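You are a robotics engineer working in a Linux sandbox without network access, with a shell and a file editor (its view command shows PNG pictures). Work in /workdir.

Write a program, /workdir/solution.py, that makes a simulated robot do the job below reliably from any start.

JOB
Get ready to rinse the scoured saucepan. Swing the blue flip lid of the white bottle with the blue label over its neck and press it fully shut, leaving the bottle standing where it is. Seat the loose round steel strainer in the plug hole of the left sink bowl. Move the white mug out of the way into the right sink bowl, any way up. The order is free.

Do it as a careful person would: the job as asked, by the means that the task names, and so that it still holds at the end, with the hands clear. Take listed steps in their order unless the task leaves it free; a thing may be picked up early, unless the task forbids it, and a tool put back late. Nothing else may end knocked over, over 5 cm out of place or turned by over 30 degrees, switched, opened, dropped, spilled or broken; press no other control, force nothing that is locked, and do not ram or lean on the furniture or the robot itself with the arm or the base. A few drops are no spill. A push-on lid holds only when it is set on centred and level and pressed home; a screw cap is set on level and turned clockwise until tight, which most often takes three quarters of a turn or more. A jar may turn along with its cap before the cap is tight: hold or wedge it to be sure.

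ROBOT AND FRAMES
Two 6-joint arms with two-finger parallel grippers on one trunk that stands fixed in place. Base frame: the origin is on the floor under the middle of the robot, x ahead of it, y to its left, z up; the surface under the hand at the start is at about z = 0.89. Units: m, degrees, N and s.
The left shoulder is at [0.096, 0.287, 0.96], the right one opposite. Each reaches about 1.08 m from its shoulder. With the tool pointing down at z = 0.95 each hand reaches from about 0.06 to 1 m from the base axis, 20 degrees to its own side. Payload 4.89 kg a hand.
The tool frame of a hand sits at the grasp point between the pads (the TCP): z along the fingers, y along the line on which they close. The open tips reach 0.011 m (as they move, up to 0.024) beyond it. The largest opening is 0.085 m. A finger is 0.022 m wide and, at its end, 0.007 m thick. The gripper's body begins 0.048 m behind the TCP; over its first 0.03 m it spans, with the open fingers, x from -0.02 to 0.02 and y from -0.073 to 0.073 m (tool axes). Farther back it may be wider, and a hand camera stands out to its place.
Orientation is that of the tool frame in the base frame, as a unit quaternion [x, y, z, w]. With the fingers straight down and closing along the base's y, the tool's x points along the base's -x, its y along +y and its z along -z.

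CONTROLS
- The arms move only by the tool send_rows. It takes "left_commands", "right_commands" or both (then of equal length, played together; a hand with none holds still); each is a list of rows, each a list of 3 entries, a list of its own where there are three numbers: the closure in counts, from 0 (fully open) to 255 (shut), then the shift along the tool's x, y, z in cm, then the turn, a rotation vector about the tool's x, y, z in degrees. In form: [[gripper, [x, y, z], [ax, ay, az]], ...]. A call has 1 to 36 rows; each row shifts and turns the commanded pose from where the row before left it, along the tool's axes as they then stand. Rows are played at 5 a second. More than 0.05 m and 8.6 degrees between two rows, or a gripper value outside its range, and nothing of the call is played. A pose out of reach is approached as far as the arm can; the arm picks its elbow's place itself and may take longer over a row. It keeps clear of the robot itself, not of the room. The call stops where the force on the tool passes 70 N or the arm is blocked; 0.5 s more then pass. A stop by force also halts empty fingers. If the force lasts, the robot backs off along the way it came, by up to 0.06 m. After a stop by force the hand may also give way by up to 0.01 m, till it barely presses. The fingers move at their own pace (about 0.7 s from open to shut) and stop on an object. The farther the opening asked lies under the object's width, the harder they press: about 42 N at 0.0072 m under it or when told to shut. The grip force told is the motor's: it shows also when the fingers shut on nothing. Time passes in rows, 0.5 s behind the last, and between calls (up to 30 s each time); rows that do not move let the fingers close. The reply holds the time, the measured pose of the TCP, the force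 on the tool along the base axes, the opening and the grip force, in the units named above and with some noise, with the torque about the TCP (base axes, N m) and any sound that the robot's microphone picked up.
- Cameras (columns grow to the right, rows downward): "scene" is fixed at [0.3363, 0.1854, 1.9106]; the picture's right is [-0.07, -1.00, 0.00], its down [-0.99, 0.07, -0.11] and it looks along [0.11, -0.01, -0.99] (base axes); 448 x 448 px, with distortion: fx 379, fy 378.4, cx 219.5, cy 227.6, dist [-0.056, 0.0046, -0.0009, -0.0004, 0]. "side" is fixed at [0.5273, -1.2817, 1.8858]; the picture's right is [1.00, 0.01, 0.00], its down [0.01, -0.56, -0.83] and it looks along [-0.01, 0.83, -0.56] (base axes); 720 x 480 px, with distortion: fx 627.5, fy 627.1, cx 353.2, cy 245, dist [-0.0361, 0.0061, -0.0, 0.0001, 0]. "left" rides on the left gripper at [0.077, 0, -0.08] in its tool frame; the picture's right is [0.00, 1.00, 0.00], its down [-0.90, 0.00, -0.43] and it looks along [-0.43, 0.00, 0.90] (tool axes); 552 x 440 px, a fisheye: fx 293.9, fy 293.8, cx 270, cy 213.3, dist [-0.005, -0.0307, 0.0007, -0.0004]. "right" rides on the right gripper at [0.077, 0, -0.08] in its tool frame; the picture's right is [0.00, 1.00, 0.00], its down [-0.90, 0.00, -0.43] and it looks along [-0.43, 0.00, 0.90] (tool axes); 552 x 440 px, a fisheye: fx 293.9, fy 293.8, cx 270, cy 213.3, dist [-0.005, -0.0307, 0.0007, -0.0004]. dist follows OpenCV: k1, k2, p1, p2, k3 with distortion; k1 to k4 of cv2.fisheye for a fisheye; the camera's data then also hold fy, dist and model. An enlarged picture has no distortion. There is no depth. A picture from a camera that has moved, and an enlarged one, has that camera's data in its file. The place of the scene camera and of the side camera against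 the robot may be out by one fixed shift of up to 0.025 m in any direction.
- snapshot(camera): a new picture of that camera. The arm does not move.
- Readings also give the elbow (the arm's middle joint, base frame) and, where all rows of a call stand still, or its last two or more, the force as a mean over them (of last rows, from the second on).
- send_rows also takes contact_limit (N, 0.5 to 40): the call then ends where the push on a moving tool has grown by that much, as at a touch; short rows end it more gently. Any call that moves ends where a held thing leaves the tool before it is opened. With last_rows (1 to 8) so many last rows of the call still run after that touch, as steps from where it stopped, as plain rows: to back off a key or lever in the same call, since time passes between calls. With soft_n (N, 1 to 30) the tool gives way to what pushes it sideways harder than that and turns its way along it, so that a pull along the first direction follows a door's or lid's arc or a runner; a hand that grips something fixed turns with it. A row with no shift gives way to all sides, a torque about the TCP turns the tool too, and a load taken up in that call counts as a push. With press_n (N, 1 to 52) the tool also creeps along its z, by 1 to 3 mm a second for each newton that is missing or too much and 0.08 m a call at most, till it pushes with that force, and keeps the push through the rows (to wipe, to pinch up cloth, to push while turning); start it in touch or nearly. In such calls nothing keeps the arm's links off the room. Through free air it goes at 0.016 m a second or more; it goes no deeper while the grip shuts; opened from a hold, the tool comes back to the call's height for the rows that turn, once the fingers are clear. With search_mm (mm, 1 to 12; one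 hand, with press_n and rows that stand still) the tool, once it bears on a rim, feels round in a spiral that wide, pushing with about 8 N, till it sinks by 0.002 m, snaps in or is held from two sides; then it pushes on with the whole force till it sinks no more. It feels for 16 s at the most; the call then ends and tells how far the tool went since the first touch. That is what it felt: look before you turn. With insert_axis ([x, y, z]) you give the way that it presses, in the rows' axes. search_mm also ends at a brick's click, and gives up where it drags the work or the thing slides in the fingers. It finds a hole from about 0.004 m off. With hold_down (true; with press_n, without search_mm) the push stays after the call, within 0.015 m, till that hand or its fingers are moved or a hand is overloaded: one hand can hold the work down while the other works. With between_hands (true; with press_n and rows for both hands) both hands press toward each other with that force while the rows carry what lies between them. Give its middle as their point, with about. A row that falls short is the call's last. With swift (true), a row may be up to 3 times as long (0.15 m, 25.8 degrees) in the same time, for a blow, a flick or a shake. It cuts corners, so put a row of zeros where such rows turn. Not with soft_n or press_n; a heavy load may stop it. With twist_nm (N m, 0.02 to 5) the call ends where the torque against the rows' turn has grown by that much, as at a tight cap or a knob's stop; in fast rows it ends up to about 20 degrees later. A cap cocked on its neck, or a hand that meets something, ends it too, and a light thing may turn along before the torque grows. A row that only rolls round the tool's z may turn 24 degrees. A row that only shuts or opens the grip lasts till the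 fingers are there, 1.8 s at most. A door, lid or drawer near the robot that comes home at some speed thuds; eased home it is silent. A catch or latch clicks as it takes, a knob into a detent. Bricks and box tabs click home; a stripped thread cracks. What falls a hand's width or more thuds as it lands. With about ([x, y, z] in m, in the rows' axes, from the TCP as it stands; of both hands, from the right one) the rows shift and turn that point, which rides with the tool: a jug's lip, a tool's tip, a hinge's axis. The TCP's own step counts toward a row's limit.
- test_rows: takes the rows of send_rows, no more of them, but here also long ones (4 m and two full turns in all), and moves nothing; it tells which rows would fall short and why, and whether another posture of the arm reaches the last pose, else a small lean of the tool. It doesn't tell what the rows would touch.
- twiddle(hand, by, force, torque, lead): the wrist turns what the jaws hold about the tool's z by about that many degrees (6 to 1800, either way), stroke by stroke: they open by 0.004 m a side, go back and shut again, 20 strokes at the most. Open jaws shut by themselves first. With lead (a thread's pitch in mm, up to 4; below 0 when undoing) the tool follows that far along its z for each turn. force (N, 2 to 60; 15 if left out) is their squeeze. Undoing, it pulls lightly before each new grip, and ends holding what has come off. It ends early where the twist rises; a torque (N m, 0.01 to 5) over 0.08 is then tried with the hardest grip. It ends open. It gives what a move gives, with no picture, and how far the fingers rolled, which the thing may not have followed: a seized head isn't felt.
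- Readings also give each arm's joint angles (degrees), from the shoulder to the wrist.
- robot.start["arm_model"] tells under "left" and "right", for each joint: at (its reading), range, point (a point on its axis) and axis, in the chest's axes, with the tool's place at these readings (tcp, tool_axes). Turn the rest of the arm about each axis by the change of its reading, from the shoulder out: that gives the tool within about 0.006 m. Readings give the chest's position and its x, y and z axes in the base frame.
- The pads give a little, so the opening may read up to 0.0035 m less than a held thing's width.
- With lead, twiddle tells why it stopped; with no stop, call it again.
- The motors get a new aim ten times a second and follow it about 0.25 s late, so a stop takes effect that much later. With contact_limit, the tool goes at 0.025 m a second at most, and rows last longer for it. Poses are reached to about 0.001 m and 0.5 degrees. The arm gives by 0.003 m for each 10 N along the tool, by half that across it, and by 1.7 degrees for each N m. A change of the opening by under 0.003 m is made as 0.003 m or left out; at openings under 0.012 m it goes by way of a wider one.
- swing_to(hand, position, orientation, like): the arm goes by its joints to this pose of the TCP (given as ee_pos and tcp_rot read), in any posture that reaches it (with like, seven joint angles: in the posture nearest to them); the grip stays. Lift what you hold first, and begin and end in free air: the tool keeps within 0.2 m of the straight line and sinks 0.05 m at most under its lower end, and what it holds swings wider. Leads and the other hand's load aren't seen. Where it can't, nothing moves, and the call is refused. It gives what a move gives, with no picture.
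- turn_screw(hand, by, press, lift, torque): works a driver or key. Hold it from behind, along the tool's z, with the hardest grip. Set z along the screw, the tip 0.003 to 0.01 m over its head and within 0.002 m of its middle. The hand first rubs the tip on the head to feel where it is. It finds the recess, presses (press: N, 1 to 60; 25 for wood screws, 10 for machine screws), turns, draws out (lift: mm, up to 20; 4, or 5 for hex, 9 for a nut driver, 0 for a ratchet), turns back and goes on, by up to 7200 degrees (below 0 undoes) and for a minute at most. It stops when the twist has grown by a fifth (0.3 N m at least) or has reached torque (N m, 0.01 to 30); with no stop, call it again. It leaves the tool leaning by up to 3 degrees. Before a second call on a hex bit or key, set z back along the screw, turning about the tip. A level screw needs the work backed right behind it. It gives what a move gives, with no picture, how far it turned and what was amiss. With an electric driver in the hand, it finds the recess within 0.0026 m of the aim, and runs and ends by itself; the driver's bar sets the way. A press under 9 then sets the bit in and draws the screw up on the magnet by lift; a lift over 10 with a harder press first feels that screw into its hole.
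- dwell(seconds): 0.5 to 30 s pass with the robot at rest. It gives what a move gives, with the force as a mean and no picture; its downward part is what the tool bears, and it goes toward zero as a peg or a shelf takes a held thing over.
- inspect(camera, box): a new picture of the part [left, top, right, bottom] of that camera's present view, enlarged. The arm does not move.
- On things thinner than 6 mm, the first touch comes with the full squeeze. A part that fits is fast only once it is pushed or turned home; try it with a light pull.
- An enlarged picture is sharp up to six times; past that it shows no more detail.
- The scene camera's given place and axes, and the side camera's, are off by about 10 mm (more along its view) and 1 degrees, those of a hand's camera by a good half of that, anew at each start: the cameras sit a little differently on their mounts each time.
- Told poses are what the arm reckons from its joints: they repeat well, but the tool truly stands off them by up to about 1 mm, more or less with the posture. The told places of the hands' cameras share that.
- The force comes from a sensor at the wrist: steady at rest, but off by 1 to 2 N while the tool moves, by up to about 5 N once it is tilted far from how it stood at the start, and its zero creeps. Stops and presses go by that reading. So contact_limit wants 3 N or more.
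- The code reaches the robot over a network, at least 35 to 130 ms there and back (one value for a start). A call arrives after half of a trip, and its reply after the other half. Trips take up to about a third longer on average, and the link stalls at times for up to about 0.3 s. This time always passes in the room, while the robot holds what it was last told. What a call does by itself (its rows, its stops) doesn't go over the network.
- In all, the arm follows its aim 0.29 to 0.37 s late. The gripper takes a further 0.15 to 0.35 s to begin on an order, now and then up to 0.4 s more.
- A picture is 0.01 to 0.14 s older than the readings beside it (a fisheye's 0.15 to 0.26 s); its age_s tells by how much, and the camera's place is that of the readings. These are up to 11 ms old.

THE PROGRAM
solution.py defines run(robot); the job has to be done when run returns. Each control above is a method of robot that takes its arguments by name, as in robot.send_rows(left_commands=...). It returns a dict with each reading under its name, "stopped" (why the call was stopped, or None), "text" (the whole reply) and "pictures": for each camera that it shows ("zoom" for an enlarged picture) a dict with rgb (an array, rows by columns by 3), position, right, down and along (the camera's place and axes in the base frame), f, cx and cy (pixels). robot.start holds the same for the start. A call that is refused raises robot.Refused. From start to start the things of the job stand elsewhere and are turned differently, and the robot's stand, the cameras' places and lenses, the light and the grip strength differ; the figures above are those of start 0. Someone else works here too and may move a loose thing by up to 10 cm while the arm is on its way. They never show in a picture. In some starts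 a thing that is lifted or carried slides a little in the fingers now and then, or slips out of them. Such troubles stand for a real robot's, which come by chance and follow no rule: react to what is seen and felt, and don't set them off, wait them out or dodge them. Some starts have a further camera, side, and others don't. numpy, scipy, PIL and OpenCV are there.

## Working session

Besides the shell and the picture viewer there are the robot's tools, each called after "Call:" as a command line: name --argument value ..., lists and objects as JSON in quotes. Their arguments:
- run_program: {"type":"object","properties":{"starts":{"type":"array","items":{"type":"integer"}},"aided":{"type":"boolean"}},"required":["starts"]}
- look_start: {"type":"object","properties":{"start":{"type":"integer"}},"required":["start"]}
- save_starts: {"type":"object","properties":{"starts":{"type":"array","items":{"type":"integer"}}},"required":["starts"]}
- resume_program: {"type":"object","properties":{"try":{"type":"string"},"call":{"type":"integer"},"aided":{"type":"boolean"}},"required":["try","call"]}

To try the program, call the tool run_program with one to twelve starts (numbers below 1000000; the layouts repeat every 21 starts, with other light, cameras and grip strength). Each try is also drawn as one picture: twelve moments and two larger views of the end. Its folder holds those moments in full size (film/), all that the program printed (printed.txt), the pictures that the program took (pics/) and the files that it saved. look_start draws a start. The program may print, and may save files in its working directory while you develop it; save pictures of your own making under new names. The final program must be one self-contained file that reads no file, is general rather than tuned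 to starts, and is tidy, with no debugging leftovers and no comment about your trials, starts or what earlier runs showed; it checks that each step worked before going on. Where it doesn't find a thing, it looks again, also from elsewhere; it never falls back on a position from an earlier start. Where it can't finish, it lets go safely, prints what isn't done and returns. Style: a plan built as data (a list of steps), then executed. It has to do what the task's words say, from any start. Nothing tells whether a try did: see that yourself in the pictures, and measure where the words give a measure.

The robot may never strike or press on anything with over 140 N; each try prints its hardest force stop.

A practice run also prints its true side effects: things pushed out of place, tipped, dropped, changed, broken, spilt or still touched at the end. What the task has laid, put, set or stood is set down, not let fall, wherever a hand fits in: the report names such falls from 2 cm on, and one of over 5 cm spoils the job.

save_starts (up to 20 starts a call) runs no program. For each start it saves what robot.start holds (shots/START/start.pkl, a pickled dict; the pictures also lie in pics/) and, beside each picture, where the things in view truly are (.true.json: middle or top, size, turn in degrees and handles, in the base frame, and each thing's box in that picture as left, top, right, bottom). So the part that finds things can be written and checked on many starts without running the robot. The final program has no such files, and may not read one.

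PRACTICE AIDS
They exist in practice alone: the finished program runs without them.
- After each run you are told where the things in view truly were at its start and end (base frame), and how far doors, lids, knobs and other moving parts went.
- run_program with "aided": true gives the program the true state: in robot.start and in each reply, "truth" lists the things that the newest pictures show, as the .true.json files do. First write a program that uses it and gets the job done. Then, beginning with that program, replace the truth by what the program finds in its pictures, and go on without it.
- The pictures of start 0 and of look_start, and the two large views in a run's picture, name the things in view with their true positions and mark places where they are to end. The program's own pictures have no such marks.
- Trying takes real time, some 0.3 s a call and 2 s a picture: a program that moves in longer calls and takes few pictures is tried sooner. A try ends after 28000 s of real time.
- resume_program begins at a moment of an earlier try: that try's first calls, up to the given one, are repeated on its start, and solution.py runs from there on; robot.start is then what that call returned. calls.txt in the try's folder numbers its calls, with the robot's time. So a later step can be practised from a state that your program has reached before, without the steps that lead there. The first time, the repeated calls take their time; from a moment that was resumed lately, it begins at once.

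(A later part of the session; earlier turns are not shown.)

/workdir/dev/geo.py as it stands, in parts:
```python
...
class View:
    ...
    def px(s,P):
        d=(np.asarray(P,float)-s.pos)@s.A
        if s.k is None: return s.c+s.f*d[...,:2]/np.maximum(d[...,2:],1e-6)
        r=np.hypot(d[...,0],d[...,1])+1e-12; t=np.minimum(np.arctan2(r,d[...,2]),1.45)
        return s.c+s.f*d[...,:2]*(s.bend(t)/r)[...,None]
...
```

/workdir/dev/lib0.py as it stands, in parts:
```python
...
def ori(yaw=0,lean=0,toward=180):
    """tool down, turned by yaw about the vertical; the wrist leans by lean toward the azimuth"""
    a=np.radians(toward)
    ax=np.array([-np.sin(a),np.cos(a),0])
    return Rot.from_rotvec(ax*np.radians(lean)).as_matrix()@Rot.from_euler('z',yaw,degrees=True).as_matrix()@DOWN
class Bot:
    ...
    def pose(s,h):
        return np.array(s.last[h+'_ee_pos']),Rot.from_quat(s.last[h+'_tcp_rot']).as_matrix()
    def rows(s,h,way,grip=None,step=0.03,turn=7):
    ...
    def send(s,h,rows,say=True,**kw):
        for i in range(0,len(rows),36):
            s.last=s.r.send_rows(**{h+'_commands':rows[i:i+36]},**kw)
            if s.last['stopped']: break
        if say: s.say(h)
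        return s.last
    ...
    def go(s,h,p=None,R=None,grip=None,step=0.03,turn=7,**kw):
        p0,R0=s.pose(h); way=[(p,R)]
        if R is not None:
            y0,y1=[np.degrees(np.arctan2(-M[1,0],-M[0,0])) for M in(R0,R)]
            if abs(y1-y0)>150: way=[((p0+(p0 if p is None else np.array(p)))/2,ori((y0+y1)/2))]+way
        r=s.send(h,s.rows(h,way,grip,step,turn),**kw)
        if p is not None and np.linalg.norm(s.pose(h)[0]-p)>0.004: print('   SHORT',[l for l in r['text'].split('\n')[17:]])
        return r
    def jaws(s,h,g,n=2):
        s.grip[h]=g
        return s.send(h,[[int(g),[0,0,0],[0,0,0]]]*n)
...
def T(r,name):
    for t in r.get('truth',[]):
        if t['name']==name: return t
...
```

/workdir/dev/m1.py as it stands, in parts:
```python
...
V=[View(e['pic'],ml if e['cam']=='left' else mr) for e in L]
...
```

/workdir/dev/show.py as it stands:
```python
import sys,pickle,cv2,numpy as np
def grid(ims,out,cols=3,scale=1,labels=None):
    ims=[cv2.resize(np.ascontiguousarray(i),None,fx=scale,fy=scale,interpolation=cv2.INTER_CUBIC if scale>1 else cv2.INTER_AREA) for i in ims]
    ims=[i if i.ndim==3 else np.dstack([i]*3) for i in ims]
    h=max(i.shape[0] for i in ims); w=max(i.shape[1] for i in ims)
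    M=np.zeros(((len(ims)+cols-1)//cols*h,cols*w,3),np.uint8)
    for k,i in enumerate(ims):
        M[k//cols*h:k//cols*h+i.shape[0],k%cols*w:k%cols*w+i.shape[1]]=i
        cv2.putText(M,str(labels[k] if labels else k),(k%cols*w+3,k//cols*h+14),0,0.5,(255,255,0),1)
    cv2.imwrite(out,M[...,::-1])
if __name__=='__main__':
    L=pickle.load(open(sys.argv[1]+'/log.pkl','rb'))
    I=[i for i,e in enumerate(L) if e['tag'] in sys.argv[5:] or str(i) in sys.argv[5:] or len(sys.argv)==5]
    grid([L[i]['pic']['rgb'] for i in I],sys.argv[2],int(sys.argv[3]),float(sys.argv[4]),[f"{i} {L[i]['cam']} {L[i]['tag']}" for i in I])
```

View /workdir/dev/a.png

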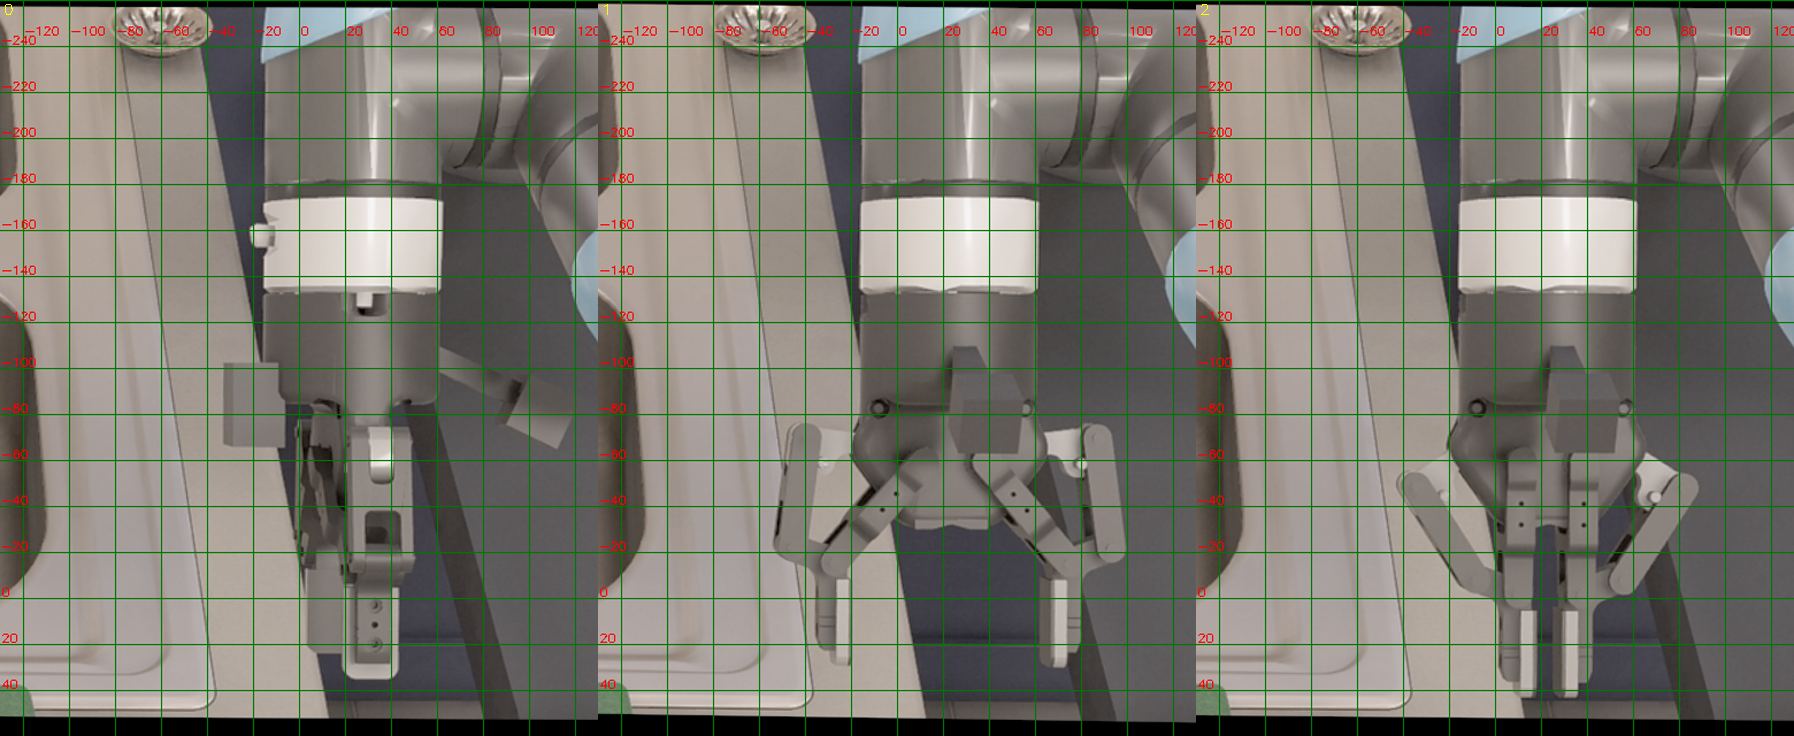

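```bash
cd /workdir; cat > dev/e6.py <<'E'
NAMES=['cream cleaner','mug','sink strainer','saucepan','drinking glass']
class B2(Bot):
    seen={}; tag=''
    def say(s,h):
        L=s.last; out=[]
        for n in NAMES:
            t=T(L,n)
            if not t: continue
            cur=np.r_[t['centre'],t['yaw']/1000,t['tilt']/1000]
            if n in s.seen and np.abs(cur-s.seen[n]).max()>0.0025: out.append(f"{n} {t['centre']} y{t['yaw']:.0f} t{t['tilt']} rel{np.round((cur[:3]-L[h+'_ee_pos'])*1000).astype(int)}")
            s.seen[n]=cur
        if out or L['stopped'] or 'heard' in L: print(L['time'],s.tag,np.round(L[h+'_ee_pos'],3),'w',L[h+'_grip_width'],'Fz',L[h+'_contact_force'][2],(L['stopped'] or '')[28:52],L.get('heard',''),*out)
def run(robot):
    b=B2(robot); h='left'; b.say(h)
    b.tag='park'
    p=b.pose('right')[0]; b.go('right',[min(p[0],0.40),p[1],1.15]); b.go('right',[0.33,-0.50,1.15],ori())
    p=b.pose(h)[0]; b.go(h,[p[0],p[1],1.15]); b.go(h,[0.36,0.28,1.15]); b.last=robot.dwell(seconds=0.5)
    S=robot.snapshot(camera='left'); b.last=robot.dwell(seconds=0.5); b.say(h)
    print('missing',[n for n in NAMES if not T(S,n)])
    H=np.array(T(S,'right sink bowl')['top'])+[-0.010,0.436,0]
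    b.tag='lid'
    piv=np.array(T(S,'cream cleaner flip lid')['pivot'])
    R=ori(90); tip=np.array([0,0,0.024])
    b.go(h,piv+[0.055,-0.002,0.10]+tip,R,grip=255)
    piv=np.array(T(b.last,'cream cleaner flip lid')['pivot'])
    b.go(h,piv+[0.055,-0.002,0.012]+tip,R)
    way=[]
    for a in range(35,156,4):
        c=0.0424*np.array([np.cos(np.radians(a)),0,np.sin(np.radians(a))])
        way.append((piv+c+[0.007,-0.002,-0.012+max(0,a-90)/90*0.012]+tip,R))
    r=b.send(h,b.rows(h,way,step=0.004))
    b.go(h,piv+[-0.024,0,0.018]+tip)
    r=b.go(h,piv+[-0.024,0,0.005]+tip,step=0.001,contact_limit=3)
    for f in(10,20,30,40,50):
        r=b.send(h,[[255,[0,0,0],[0,0,0]]]*5,press_n=f)
        if 'heard' in r: break
    r=b.go(h,b.pose(h)[0]+[0,0,0.1])
    for k in range(4):
        b.tag='mug go'; t=T(b.last,'mug')
        if t['tilt']<170: print('mug tipped'); break
        def mug():
            t=T(b.last,'mug'); a=np.radians(t['yaw']); return np.array(t['centre'])+[-0.0165*np.cos(a),-0.0165*np.sin(a),0.0405]
        R=ori((t['yaw']-36)%180-90)
        b.go(h,[*mug()[:2],1.10],R,grip=0)
        b.go(h,mug()+[0,0,0.10],R)
        b.go(h,mug()+[0,0,0.04],R); M=mug()
        b.go(h,M+[0,0,0.02],R)
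        r=b.go(h,M+[0,0,-0.022],R,contact_limit=4)
        if r['stopped']: b.go(h,M+[0,0,0.2],R); continue
        b.tag='mug carry'
        r=b.jaws(h,255,3)
        D=H+[-0.059,-0.405,0.081]
        for q in(M+[0,0,0.02],M+[0,0,0.12],D+[0,0,0.12],D+[0,0,0]):
            r=b.go(h,q,R,step=0.015)
            if r['left_grip_width']<0.05 or r['stopped']: break
        else:
            r=b.go(h,D+[0,0,-0.03],R,step=0.002,contact_limit=4)
            b.jaws(h,0,3); b.go(h,D+[0,0,0.2],R); break
        b.go(h,[*b.pose(h)[0][:2],1.1],R,grip=0)
    for k in range(4):
        b.tag='str go'
        if T(b.last,'sink strainer')['tilt']>15: print('strainer tipped'); break
        def knob(): return np.array(T(b.last,'sink strainer')['handles'][0])+[0,0,0.0025]
        R=ori(-20,12,165); tp=R[:,2]*0.024
        b.go(h,knob()+[0,0,0.12],R,grip=180)
        b.go(h,knob()-tp+[0,0,0.03],R); K=knob()
        b.go(h,K-tp+[0,0,0.01],R)
        r=b.go(h,K+[0,0,-0.010]-tp,R,step=0.002,contact_limit=3)
        b.tag='str carry'
        r=b.jaws(h,255,3); off=b.pose(h)[0]-K+[0,0,0.0185]
        E=H+[0,0.028,0]+off
        for q in(K+off+[0,0,0.02],[E[0]-0.04,E[1],0.975],[E[0],E[1],0.95],E+[0,0,0.05],E+[0,0,0.005],H+off+[0,0,0.005]):
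            r=b.go(h,q,R,step=0.012)
            if r['left_grip_width']<0.004 or r['stopped']: break
        else:
            r=b.go(h,H+off+[0,0,-0.035],R,step=0.002,contact_limit=4)
            b.jaws(h,180,3); b.go(h,E+[0,-0.015,0.08],R,step=0.01); b.go(h,E+[0,-0.01,0.15],R);  b.go(h,[0.45,0.38,1.1],R); break
        b.go(h,[*b.pose(h)[0][:2],1.1],R,grip=180)
    for n in NAMES: print('END',n,(s:=T(b.last,n)) and (s['centre'],s['yaw'],s['tilt'],s['foot_top_z']))
E
sed -i "s/if p is not None and np.linalg.norm(s.pose(h)\[0\]-p)>0.004: print('   SHORT',.*/if p is not None and not r['stopped'] and np.linalg.norm(s.pose(h)[0]-p)>0.004: print('   SHORT',np.round(s.pose(h)[0]-p,3))/" dev/lib0.py
cat dev/lib0.py dev/e6.py > solution.py
```

```text
(no output)
```

Call:
run_program --starts '[0,1,2,3]' --aided true

```text
start 0: the program ran to its end; ended at 97 s after 45 calls; force stops 0; side effects: none; picture: runs/009_start0/film.png
truly, at the start (base frame, m): cream cleaner flip lid middle [0.673, 0.02, 0.995], turned to 120.0 degrees (shut 0.0, open 150.0); sink strainer middle [0.329, 0.373, 0.91], turned -173.0 degrees; left plug hole top [0.584, 0.385, 0.749], turned -90.0 degrees; mug middle [0.51, 0.258, 0.813], turned 102.0 degrees; right sink bowl top [0.594, -0.051, 0.773], turned -90.0 degrees; cream cleaner middle [0.64, 0.02, 0.876], turned -90.0 degrees; tap spout middle [0.691, 0.194, 0.954], turned to 0.0 degrees (shut 0.0, open 113.0); tap lever middle [0.721, 0.12, 0.988], turned to -0.0 degrees (shut 0.0, open 24.0); sponge middle [0.5, -0.345, 0.916]; drinking glass middle [0.665, 0.419, 0.829], turned -90.0 degrees; tap heat control middle [0.733, 0.131, 0.963], turned to 45.0 degrees (shut 45.0, open -45.0); saucepan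 middle [0.588, 0.322, 0.818], turned 134.0 degrees; soap pump middle [0.801, -0.175, 0.976], slid to -0.0 (shut 0.0, open 0.013); steel scourer middle [0.613, -0.344, 0.915]; washing-up liquid middle [0.715, -0.345, 1.012], turned -15.0 degrees
truly, at the end (base frame, m): 
truly, parts that move: cream cleaner flip lid turns from 0 (shut) to 150 (open) degrees: 120 at the start, -0 to 120 on the way, -0 at the end; tap spout turns from 0 (shut) to 113 (open) degrees: 0 at the start, 0 to 0 on the way, 0 at the end; tap lever turns from 0 (shut) to 24 (open) degrees: -0 at the start, -0 to -0 on the way, -0 at the end; tap heat control turns from 45 (shut) to -45 (open) degrees: 45 at the start, 45 to 45 on the way, 45 at the end; soap pump slides from 0 (shut) to 13 (open) mm: -0 at the start, -0 to -0 on the way, -0 at the end; dishwasher program dial turns from 0 (shut) to 240 (open) degrees: 0 at the start, 0 to 0 on the way, 0 at the end; left sink cupboard door turns from 0 (shut) to 80 (open) degrees: 0 at the start, 0 to 0 on the way, 0 at the end; right sink cupboard door turns from 0 (shut) to 108 (open) degrees: 0 at the start, 0 to 0 on the way, 0 at the end
missing ['cream cleaner', 'drinking glass']
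26.7 lid [0.636 0.02  1.014] w 0.0 Fz 1.8 ): the force on the tool 
31.8 lid [0.636 0.02  1.011] w 0.0 Fz 30.6  click
   SHORT [ 0.001 -0.    -0.015]
47.0 mug carry [0.514 0.242 0.873] w 0.068 Fz -0.7   mug [0.509, 0.259, 0.855] y103 t180 rel[ -5  17 -18]
49.2 mug carry [0.513 0.242 0.974] w 0.068 Fz -1.6   mug [0.508, 0.259, 0.956] y103 t180 rel[ -5  17 -18]
53.5 mug carry [ 0.527 -0.019  0.975] w 0.068 Fz -2.1   mug [0.522, -0.003, 0.957] y103 t179 rel[ -5  16 -18]
56.0 mug carry [ 0.526 -0.02   0.854] w 0.068 Fz -1.1   mug [0.521, -0.003, 0.836] y103 t180 rel[ -5  17 -18]
59.5 mug carry [ 0.526 -0.02   0.832] w 0.068 Fz -1.2 ): the force on the tool  mug [0.521, -0.004, 0.814] y103 t180 rel[ -5  16 -18]
72.7 str go [0.323 0.374 0.934] w 0.0248 Fz 1.7 ): the force on the tool 
76.1 str carry [0.323 0.374 0.973] w 0.0115 Fz 0.0   sink strainer [0.328, 0.373, 0.948] y-172 t0 rel[  5  -1 -25]
80.6 str carry [0.54  0.415 0.975] w 0.0115 Fz 0.3   sink strainer [0.545, 0.414, 0.951] y-172 t0 rel[  5  -1 -24]
82.1 str carry [0.579 0.414 0.95 ] w 0.0115 Fz -0.2   sink strainer [0.584, 0.413, 0.925] y-173 t0 rel[  5  -1 -25]
84.5 str carry [0.579 0.414 0.857] w 0.0115 Fz 0.1   sink strainer [0.584, 0.413, 0.833] y-176 t1 rel[  5  -1 -24]
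86.0 str carry [0.58  0.414 0.813] w 0.0115 Fz 0.6   sink strainer [0.584, 0.413, 0.789] y-176 t1 rel[  4  -1 -24]
89.2 str carry [0.579 0.386 0.803] w 0.0115 Fz 0.3 : the force on the tool  
END cream cleaner None
END mug None
END sink strainer None
END saucepan None
END drinking glass None

start 1: the program ran to its end; ended at 95 s after 44 calls; force stops 0; side effects: none; picture: runs/009_start1/film.png
truly, at the start (base frame, m): cream cleaner flip lid middle [0.623, 0.02, 0.995], turned to 120.0 degrees (shut 0.0, open 150.0); sink strainer middle [0.275, 0.244, 0.91], turned -6.0 degrees; left plug hole top [0.534, 0.385, 0.749], turned -90.0 degrees; mug middle [0.46, 0.258, 0.813], turned 102.0 degrees; right sink bowl top [0.544, -0.051, 0.773], turned -90.0 degrees; tap spout middle [0.641, 0.194, 0.954], turned to 0.0 degrees (shut 0.0, open 113.0); drinking glass middle [0.615, 0.419, 0.829], turned -90.0 degrees; saucepan middle [0.538, 0.322, 0.818], turned 134.0 degrees; tap lever middle [0.671, 0.12, 0.988], turned to -0.0 degrees (shut 0.0, open 24.0); tap heat control middle [0.683, 0.131, 0.963], turned to 45.0 degrees (shut 45.0, open -45.0); cream cleaner middle [0.59, 0.02, 0.876], turned -90.0 degrees; sponge middle [0.45, -0.345, 0.916]
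truly, at the end (base frame, m): cream cleaner flip lid middle [0.59, 0.02, 0.983], turned to -0.0 degrees (shut 0.0, open 150.0); sink strainer middle [0.533, 0.384, 0.759], turned 3.0 degrees; left plug hole top [0.534, 0.385, 0.749], turned -90.0 degrees; mug middle [0.471, -0.004, 0.814], turned 102.0 degrees; right sink bowl top [0.544, -0.051, 0.773], turned -90.0 degrees; tap spout middle [0.641, 0.194, 0.954], turned to 0.0 degrees (shut 0.0, open 113.0); sponge middle [0.45, -0.345, 0.916]; saucepan middle [0.535, 0.315, 0.818], turned 137.0 degrees; drinking glass middle [0.615, 0.419, 0.829], turned -90.0 degrees; tap lever middle [0.671, 0.12, 0.988], turned to -0.0 degrees (shut 0.0, open 24.0); steel scourer middle [0.563, -0.344, 0.915]; tap heat control middle [0.683, 0.131, 0.963], turned to 45.0 degrees (shut 45.0, open -45.0); washing-up liquid middle [0.665, -0.345, 1.012], turned -15.0 degrees; dish rack middle [0.678, -0.64, 0.966], turned -90.0 degrees; drip tray middle [0.678, -0.64, 0.906], turned -90.0 degrees
truly, parts that move: cream cleaner flip lid turns from 0 (shut) to 150 (open) degrees: 120 at the start, -0 to 120 on the way, -0 at the end; tap spout turns from 0 (shut) to 113 (open) degrees: 0 at the start, 0 to 0 on the way, 0 at the end; tap lever turns from 0 (shut) to 24 (open) degrees: -0 at the start, -0 to -0 on the way, -0 at the end; tap heat control turns from 45 (shut) to -45 (open) degrees: 45 at the start, 45 to 45 on the way, 45 at the end; soap pump slides from 0 (shut) to 13 (open) mm: -0 at the start, -0 to -0 on the way, -0 at the end; right sink cupboard door turns from 0 (shut) to 108 (open) degrees: 0 at the start, 0 to 0 on the way, 0 at the end; lamp switch turns from -8 (shut) to 8 (open) degrees: 8 at the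 start, 8 to 8 on the way, 8 at the end
missing []
26.2 lid [0.586 0.02  1.014] w 0.0 Fz 1.5 ): the force on the tool 
29.6 lid [0.586 0.02  1.012] w 0.0 Fz 17.1  click
   SHORT [ 0.    -0.    -0.009]
45.1 mug carry [0.464 0.242 0.874] w 0.0684 Fz -2.6   mug [0.461, 0.258, 0.856] y102 t180 rel[ -3  16 -18]
47.2 mug carry [0.463 0.242 0.974] w 0.0684 Fz -2.6   mug [0.459, 0.258, 0.956] y102 t179 rel[ -4  16 -18]
51.5 mug carry [ 0.476 -0.02   0.974] w 0.0684 Fz -2.2   mug [0.473, -0.004, 0.956] y102 t180 rel[ -3  16 -18]
54.0 mug carry [ 0.476 -0.02   0.854] w 0.0684 Fz -1.8   mug [0.473, -0.003, 0.836] y102 t180 rel[ -3  17 -18]
57.3 mug carry [ 0.475 -0.02   0.832] w 0.0684 Fz -1.6 ): the force on the tool  mug [0.471, -0.004, 0.814] y102 t180 rel[ -4  16 -18]
70.0 str go [0.271 0.245 0.934] w 0.0248 Fz 1.5 ): the force on the tool 
73.5 str carry [0.271 0.245 0.972] w 0.0116 Fz -0.4   sink strainer [0.274, 0.244, 0.948] y-4 t2 rel[  3  -1 -25]
79.0 str carry [0.49  0.413 0.974] w 0.0116 Fz -0.1   sink strainer [0.493, 0.413, 0.95] y-2 t2 rel[  3   0 -24]
80.5 str carry [0.529 0.414 0.95 ] w 0.0116 Fz 0.6   sink strainer [0.532, 0.414, 0.926] y-2 t2 rel[  3   0 -24]
82.8 str carry [0.53  0.414 0.858] w 0.0116 Fz 0.1   sink strainer [0.533, 0.413, 0.834] y-2 t1 rel[  3  -1 -24]
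84.3 str carry [0.53  0.414 0.812] w 0.0116 Fz 0.4   sink strainer [0.533, 0.413, 0.788] y-2 t2 rel[  3  -1 -24]
87.5 str carry [0.53  0.386 0.805] w 0.0116 Fz 0.5 : the force on the tool  
91.7 str carry [0.529 0.399 0.886] w 0.0252 Fz 0.3   sink strainer [0.533, 0.384, 0.759] y3 t0 rel[   4  -15 -127] saucepan [0.535, 0.315, 0.818] y137 t180 rel[  6 -84 -68]
END cream cleaner None
END mug ([0.471, -0.004, 0.814], 102.0, 180, [0.773, 0.854])
END sink strainer ([0.533, 0.384, 0.759], 3.0, 0, [0.749, 0.768])
END saucepan ([0.535, 0.315, 0.818], 137.0, 180, [0.773, 0.862])
END drinking glass ([0.615, 0.419, 0.829], -90.0, 180, [0.773, 0.885])

start 2: the program ran to its end; ended at 95 s after 45 calls; force stops 0; side effects: none; picture: runs/009_start2/film.png
truly, at the start (base frame, m): cream cleaner flip lid middle [0.623, 0.02, 0.995], turned to 120.0 degrees (shut 0.0, open 150.0); sink strainer middle [0.275, 0.318, 0.91], turned -90.0 degrees; left plug hole top [0.534, 0.385, 0.749], turned -90.0 degrees; mug middle [0.46, 0.258, 0.813], turned 102.0 degrees; right sink bowl top [0.544, -0.051, 0.773], turned -90.0 degrees; tap spout middle [0.641, 0.194, 0.954], turned to 0.0 degrees (shut 0.0, open 113.0); tap lever middle [0.671, 0.12, 0.988], turned to -0.0 degrees (shut 0.0, open 24.0); drinking glass middle [0.615, 0.419, 0.829], turned -90.0 degrees; saucepan middle [0.538, 0.322, 0.818], turned 134.0 degrees; tap heat control middle [0.683, 0.131, 0.963], turned to 45.0 degrees (shut 45.0, open -45.0); cream cleaner middle [0.59, 0.02, 0.876], turned -90.0 degrees; sponge middle [0.45, -0.345, 0.916]
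truly, at the end (base frame, m): cream cleaner flip lid middle [0.59, 0.02, 0.983], turned to -0.0 degrees (shut 0.0, open 150.0); sink strainer middle [0.533, 0.384, 0.759], turned -80.0 degrees; left plug hole top [0.534, 0.385, 0.749], turned -90.0 degrees; mug middle [0.473, -0.004, 0.814], turned 104.0 degrees; right sink bowl top [0.544, -0.051, 0.773], turned -90.0 degrees; tap spout middle [0.641, 0.194, 0.954], turned to 0.0 degrees (shut 0.0, open 113.0); sponge middle [0.45, -0.345, 0.916]; saucepan middle [0.534, 0.314, 0.818], turned 138.0 degrees; drinking glass middle [0.615, 0.419, 0.829], turned -90.0 degrees; tap lever middle [0.671, 0.12, 0.988], turned to -0.0 degrees (shut 0.0, open 24.0); steel scourer middle [0.563, -0.344, 0.915]; tap heat control middle [0.683, 0.131, 0.963], turned to 45.0 degrees (shut 45.0, open -45.0); washing-up liquid middle [0.665, -0.345, 1.012], turned -15.0 degrees; dish rack middle [0.678, -0.64, 0.966], turned -90.0 degrees; drip tray middle [0.678, -0.64, 0.906], turned -90.0 degrees
truly, parts that move: cream cleaner flip lid turns from 0 (shut) to 150 (open) degrees: 120 at the start, -0 to 120 on the way, -0 at the end; tap spout turns from 0 (shut) to 113 (open) degrees: 0 at the start, 0 to 0 on the way, 0 at the end; tap lever turns from 0 (shut) to 24 (open) degrees: -0 at the start, -0 to -0 on the way, -0 at the end; tap heat control turns from 45 (shut) to -45 (open) degrees: 45 at the start, 45 to 45 on the way, 45 at the end; soap pump slides from 0 (shut) to 13 (open) mm: -0 at the start, -0 to -0 on the way, -0 at the end
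missing []
26.5 lid [0.586 0.02  1.015] w 0.0 Fz 1.1 ): the force on the tool 
31.6 lid [0.587 0.02  1.012] w 0.0 Fz 30.3  click
   SHORT [ 0.     0.001 -0.014]
46.5 mug carry [0.464 0.242 0.874] w 0.068 Fz -2.3   mug [0.461, 0.258, 0.856] y103 t179 rel[ -3  16 -18]
48.6 mug carry [0.464 0.242 0.973] w 0.068 Fz -2.8   mug [0.46, 0.258, 0.955] y103 t180 rel[ -4  16 -18]
52.9 mug carry [ 0.474 -0.02   0.975] w 0.0675 Fz -2.7   mug [0.472, -0.004, 0.956] y104 t178 rel[ -2  16 -19]
55.4 mug carry [ 0.476 -0.02   0.855] w 0.0675 Fz -2.3   mug [0.473, -0.004, 0.836] y104 t179 rel[ -3  16 -19]
58.7 mug carry [ 0.475 -0.02   0.833] w 0.0675 Fz -2.2 ): the force on the tool  mug [0.472, -0.004, 0.814] y104 t179 rel[ -3  16 -19]
71.4 str go [0.27  0.318 0.934] w 0.0257 Fz 1.2 ): the force on the tool 
74.8 str carry [0.269 0.318 0.973] w 0.0116 Fz -1.1   sink strainer [0.274, 0.318, 0.948] y-89 t0 rel[  5   0 -25]
79.5 str carry [0.489 0.412 0.974] w 0.0116 Fz -0.2   sink strainer [0.494, 0.412, 0.949] y-90 t0 rel[  5  -1 -25]
81.0 str carry [0.529 0.414 0.95 ] w 0.0116 Fz -0.3   sink strainer [0.533, 0.414, 0.925] y-90 t0 rel[  4   0 -25]
83.3 str carry [0.528 0.414 0.857] w 0.0116 Fz 0.2   sink strainer [0.533, 0.414, 0.832] y-90 t0 rel[  5   0 -25]
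84.8 str carry [0.529 0.414 0.813] w 0.0116 Fz 0.0   sink strainer [0.533, 0.413, 0.788] y-89 t0 rel[  4  -1 -25]
88.0 str carry [0.529 0.387 0.804] w 0.0116 Fz 0.3 : the force on the tool   sink strainer [0.533, 0.386, 0.779] y-89 t0 rel[  4  -1 -24] saucepan [0.535, 0.319, 0.818] y136 t180 rel[  6 -68  14]
89.7 str carry [0.528 0.387 0.804] w 0.0251 Fz 2.9   sink strainer [0.533, 0.384, 0.759] y-80 t0 rel[  5  -3 -45] saucepan [0.534, 0.314, 0.818] y138 t180 rel[  6 -73  14]
END cream cleaner None
END mug ([0.473, -0.004, 0.814], 104.0, 180, [0.773, 0.854])
END sink strainer ([0.533, 0.384, 0.759], -80.0, 0, [0.749, 0.768])
END saucepan ([0.534, 0.314, 0.818], 138.0, 180, [0.773, 0.862])
END drinking glass ([0.615, 0.419, 0.829], -90.0, 180, [0.773, 0.885])

start 3: the program ran to its end; ended at 165 s after 64 calls; force stops 0; side effects: none; picture: runs/009_start3/film.png
truly, at the start (base frame, m): cream cleaner flip lid middle [0.623, 0.07, 0.995], turned to 120.0 degrees (shut 0.0, open 150.0); sink strainer middle [0.275, 0.368, 0.91], turned -90.0 degrees; left plug hole top [0.534, 0.435, 0.749], turned -90.0 degrees; mug middle [0.46, 0.308, 0.813], turned 102.0 degrees; right sink bowl top [0.544, -0.001, 0.773], turned -90.0 degrees; tap spout middle [0.641, 0.244, 0.954], turned to 0.0 degrees (shut 0.0, open 113.0); tap lever middle [0.671, 0.17, 0.988], turned to -0.0 degrees (shut 0.0, open 24.0); cream cleaner middle [0.59, 0.07, 0.876], turned -90.0 degrees; soap pump middle [0.751, -0.125, 0.976], slid to -0.0 (shut 0.0, open 0.013); tap heat control middle [0.683, 0.181, 0.963], turned to 45.0 degrees (shut 45.0, open -45.0); saucepan middle [0.538, 0.372, 0.818], turned 134.0 degrees; sponge middle [0.45, -0.295, 0.916];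 washing-up liquid middle [0.665, -0.295, 1.012], turned -15.0 degrees; drinking glass middle [0.615, 0.469, 0.829], turned -90.0 degrees; steel scourer middle [0.563, -0.294, 0.915]
truly, at the end (base frame, m): cream cleaner flip lid middle [0.59, 0.07, 0.983], turned to -0.0 degrees (shut 0.0, open 150.0); sink strainer middle [0.275, 0.368, 0.91], turned -90.0 degrees; left plug hole top [0.534, 0.435, 0.749], turned -90.0 degrees; mug middle [0.473, 0.046, 0.814], turned 105.0 degrees; right sink bowl top [0.544, -0.001, 0.773], turned -90.0 degrees; sponge middle [0.45, -0.295, 0.916]; lamp switch middle [0.05, 0.645, 1.03], turned to 8.0 degrees (shut -8.0, open 8.0); steel scourer middle [0.563, -0.294, 0.915]; saucepan middle [0.538, 0.372, 0.818], turned 134.0 degrees; dish rack middle [0.678, -0.59, 0.966], turned -90.0 degrees; tap spout middle [0.641, 0.244, 0.954], turned to 0.0 degrees (shut 0.0, open 113.0); washing-up liquid middle [0.665, -0.295, 1.012], turned -15.0 degrees; drip tray middle [0.678, -0.59, 0.906], turned -90.0 degrees
truly, parts that move: cream cleaner flip lid turns from 0 (shut) to 150 (open) degrees: 120 at the start, -0 to 120 on the way, -0 at the end; tap spout turns from 0 (shut) to 113 (open) degrees: 0 at the start, 0 to 0 on the way, 0 at the end; tap lever turns from 0 (shut) to 24 (open) degrees: -0 at the start, -0 to -0 on the way, -0 at the end; soap pump slides from 0 (shut) to 13 (open) mm: -0 at the start, -0 to -0 on the way, -0 at the end; tap heat control turns from 45 (shut) to -45 (open) degrees: 45 at the start, 45 to 45 on the way, 45 at the end; lamp switch turns from -8 (shut) to 8 (open) degrees: 8 at the start, 8 to 8 on the way, 8 at the end
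missing []
25.9 lid [0.586 0.07  1.015] w 0.0 Fz 1.5 : the force on the tool  
31.1 lid [0.586 0.07  1.013] w 0.0 Fz 30.0  click
   SHORT [ 0.001 -0.    -0.013]
46.7 mug carry [0.463 0.292 0.873] w 0.0684 Fz -2.3   mug [0.459, 0.309, 0.854] y103 t180 rel[ -4  17 -19]
49.0 mug carry [0.464 0.292 0.974] w 0.068 Fz -1.8   mug [0.46, 0.308, 0.955] y102 t180 rel[ -4  16 -19]
53.4 mug carry [0.475 0.029 0.973] w 0.0676 Fz -2.2   mug [0.471, 0.046, 0.95] y105 t180 rel[ -4  17 -23]
55.8 mug carry [0.475 0.03  0.854] w 0.0673 Fz -1.7   mug [0.471, 0.046, 0.824] y105 t178 rel[ -4  16 -30]
57.8 mug carry [0.476 0.03  0.844] w 0.0673 Fz -2.1 : the force on the tool   mug [0.472, 0.046, 0.814] y105 t179 rel[ -4  16 -30]
   SHORT [ 0.004 -0.005 -0.   ]
   SHORT [ 0.009 -0.006  0.064]
   SHORT [ 0.008 -0.006  0.082]
   SHORT [ 0.008 -0.006  0.102]
   SHORT [ 0.003 -0.005  0.057]
   SHORT [ 0.008 -0.006  0.12 ]
   SHORT [ 0.008 -0.005  0.137]
   SHORT [ 0.007 -0.005  0.146]
   SHORT [ 0.    -0.     0.007]
   SHORT [ 0.003 -0.003  0.067]
   SHORT [ 0.007 -0.004  0.133]
   SHORT [ 0.007 -0.004  0.153]
   SHORT [ 0.007 -0.004  0.173]
   SHORT [0.    0.    0.032]
   SHORT [ 0.002 -0.003  0.09 ]
   SHORT [ 0.007 -0.005  0.151]
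   SHORT [ 0.007 -0.005  0.17 ]
   SHORT [ 0.007 -0.005  0.19 ]
   SHORT [ 0.    -0.     0.017]
END cream cleaner None
END mug ([0.473, 0.046, 0.814], 105.0, 180, [0.773, 0.854])
END sink strainer ([0.275, 0.368, 0.91], -90.0, 0, [0.9, 0.919])
END saucepan ([0.538, 0.372, 0.818], 134.0, 180, [0.773, 0.862])
END drinking glass None
```

```bash
cd /workdir; cat > dev/col.py <<'E'
import sys; sys.path.insert(0,'dev')
from lib0 import *
def box(x,y,z,d=0.006):
    g=[np.linspace(a,b,max(2,int(np.ceil((b-a)/d))+1)) for a,b in(x,y,z)]
    P=np.stack(np.meshgrid(*g,indexing='ij'),-1); m=np.ones(P.shape[:3],bool); m[1:-1,1:-1,1:-1]=False
    return P[m]
def hand(w):
    t=np.arcsin((w/2+0.0125)/0.0666); dz=0.0666*np.cos(t)-0.0375
    tip=0.011+0.013*dz/0.028; q=np.arcsin(0.055/0.0666)-t
    kn=np.array([0.0306+0.0315*np.cos(q)+0.0041*np.sin(q),-0.087+0.0315*np.sin(q)-0.0041*np.cos(q)+0.003])
    lo=np.array([w/2+0.026,tip-0.051])
    f=[box((-.011,.011),(w/2,w/2+.0075),(tip-.0375,tip)),box((-.008,.008),(w/2+.007,w/2+.015),(tip-.04,tip-.007)),box((-.0195,.0195),(w/2,w/2+.015),(tip-.06,tip-.04))]
    for s in np.linspace(0,1,9):
        c=lo+(kn-lo)*s; f.append(box((-.014,.014),(c[0]-.006,c[0]+.0065),(c[1]-.004,c[1]+.004),0.007))
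    f=np.concatenate(f)
    a=np.linspace(0,2*np.pi,32,endpoint=False)
    cyl=np.array([[.039*np.cos(t),.039*np.sin(t),z] for t in a for z in np.arange(-.29,-.099,.01)])
    return dict(finger=np.r_[f,f*[1,-1,1]],palm=box((-.02,.02),(-.035,.035),(-.1,-.048)),wrist=cyl,side=box((-.057,-.033),(-.03,.03),(-.12,-.084)),cam=box((.064,.1),(-.014,.014),(-.114,-.083)))
def cyl(P,c,r,top):
    a=np.hypot(P[...,0]-c[0],P[...,1]-c[1])-r; b=P[...,2]-top
    return np.hypot(np.maximum(a,0),np.maximum(b,0))+np.minimum(np.maximum(a,b),0)
def cap(P,a,b,r):
    a,b=np.array(a),np.array(b); t=np.clip((P-a)@(b-a)/((b-a)@(b-a)),0,1); return np.linalg.norm(P-a-t[...,None]*(b-a),axis=-1)-r
def bowl(P):
    q=np.abs(P[...,:2]-[0.5915,0.321])-[0.1565-.09,0.171-.09]
    a=-(np.linalg.norm(np.maximum(q,0),axis=-1)+np.minimum(q.max(-1),0)-.09)-np.clip(0.893-P[...,2],0,1)*0.1; b=P[...,2]-0.895
    return np.hypot(np.maximum(a,0),np.maximum(b,0))+np.minimum(np.maximum(a,b),0)
pc=np.array([0.6385,0.270]); u=np.array([np.cos(np.radians(134)),np.sin(np.radians(134))])
OB=dict(pan=lambda P:cyl(P,pc,.083,.862),handle=lambda P:cap(P,[*pc+u*.085,.822],[*pc+u*.222,.788],.013),glass=lambda P:cyl(P,(.665,.419),.0295,.885),spout=lambda P:np.minimum(cap(P,(.602,.327,1.02),(.602,.327,1.043),.013),cap(P,(.61,.315,1.048),(.733,.131,.92),.012)),bowl=bowl)
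def clear(R,knobs,w=0.02):
    best=(1,)
    for k,P in hand(w).items():
        W=(P-[0,0,0.0235])@R.T+(np.array(knobs)-[0,0,0.007])[:,None]
        for n,f in OB.items(): best=min(best,(round(float(f(W).min()),4),k,n))
    return best
if __name__=='__main__':
    print(clear(ori(-20,12,165),[(.584,.385,.7885)],0.0116))
    K=[(.584,.385,.768),(.584,.385,.795),(.584,.412,.795),(.584,.412,.84),(.584,.412,.9)]
    for lean in(0,8,15,22,30):
        res=sorted([(clear(ori(y,lean,t),K),y,t) for y in range(-180,180,10) for t in (range(90,260,15) if lean else [0])],reverse=True)
        seen=[];print('lean',lean)
        for c,y,t in res:
            if all(abs((y-s+180)%360-180)>40 for s in seen): seen.append(y); print('  ',c,y,t)
            if len(seen)==4: break
E
python3 dev/col.py
```

```text
(-0.0016, 'finger', 'handle')
lean 0
   (-0.0074, 'finger', 'glass') 70 0
   (-0.0074, 'finger', 'glass') -110 0
   (-0.0121, 'finger', 'handle') 140 0
   (-0.0121, 'finger', 'handle') -40 0
lean 8
   (-0.0006, 'finger', 'pan') 60 120
   (-0.0044, 'finger', 'pan') -120 150
   (-0.0074, 'finger', 'pan') 10 105
   (-0.0104, 'finger', 'handle') 140 90
lean 15
   (0.0003, 'finger', 'pan') 50 150
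   (-0.001, 'finger', 'pan') -140 150
   (-0.008, 'side', 'bowl') 140 90
   (-0.0087, 'finger', 'handle') 0 120
lean 22
   (-0.0009, 'side', 'bowl') 40 150
   (-0.0023, 'cam', 'bowl') -140 150
   (-0.0109, 'finger', 'handle') -40 225
   (-0.0113, 'finger', 'handle') 160 225
lean 30
   (-0.0078, 'cam', 'bowl') -140 150
   (-0.0084, 'finger', 'handle') 40 165
   (-0.0114, 'finger', 'handle') 90 195
   (-0.0114, 'finger', 'handle') -90 195
```

```bash
cd /workdir; cat > dev/m2.py <<'E'
from m1 import *
def ring(im,v,c,r,z,col):
    a=np.linspace(0,2*np.pi,120); uv=v.px(np.c_[c[0]+r*np.cos(a),c[1]+r*np.sin(a),a*0+z])*1.5+0.25
    for p in uv: cv2.circle(im,(int(round(p[0])),int(round(p[1]))),0,col,1)
ims=[]
for i in(21,29,37,39):
    im=cv2.resize(V[i].rgb,None,fx=1.5,fy=1.5); im=(255*(im/255)**0.7).astype(np.uint8)
    for r,z in((.0855,.775),(.080,.785),(.080,.85),(.077,.862)): ring(im,V[i],(0.6385,0.270),r,z,(0,255,0))
    for r,z in((.027,.773),(.0295,.81),(.022,.86),(.027,.882)): ring(im,V[i],(.665,.419),r,z,(0,255,255))
    ims.append(im)
grid(ims,'dev/a.png',2)
E
python3 dev/m2.py
```

```text
(no output)
```

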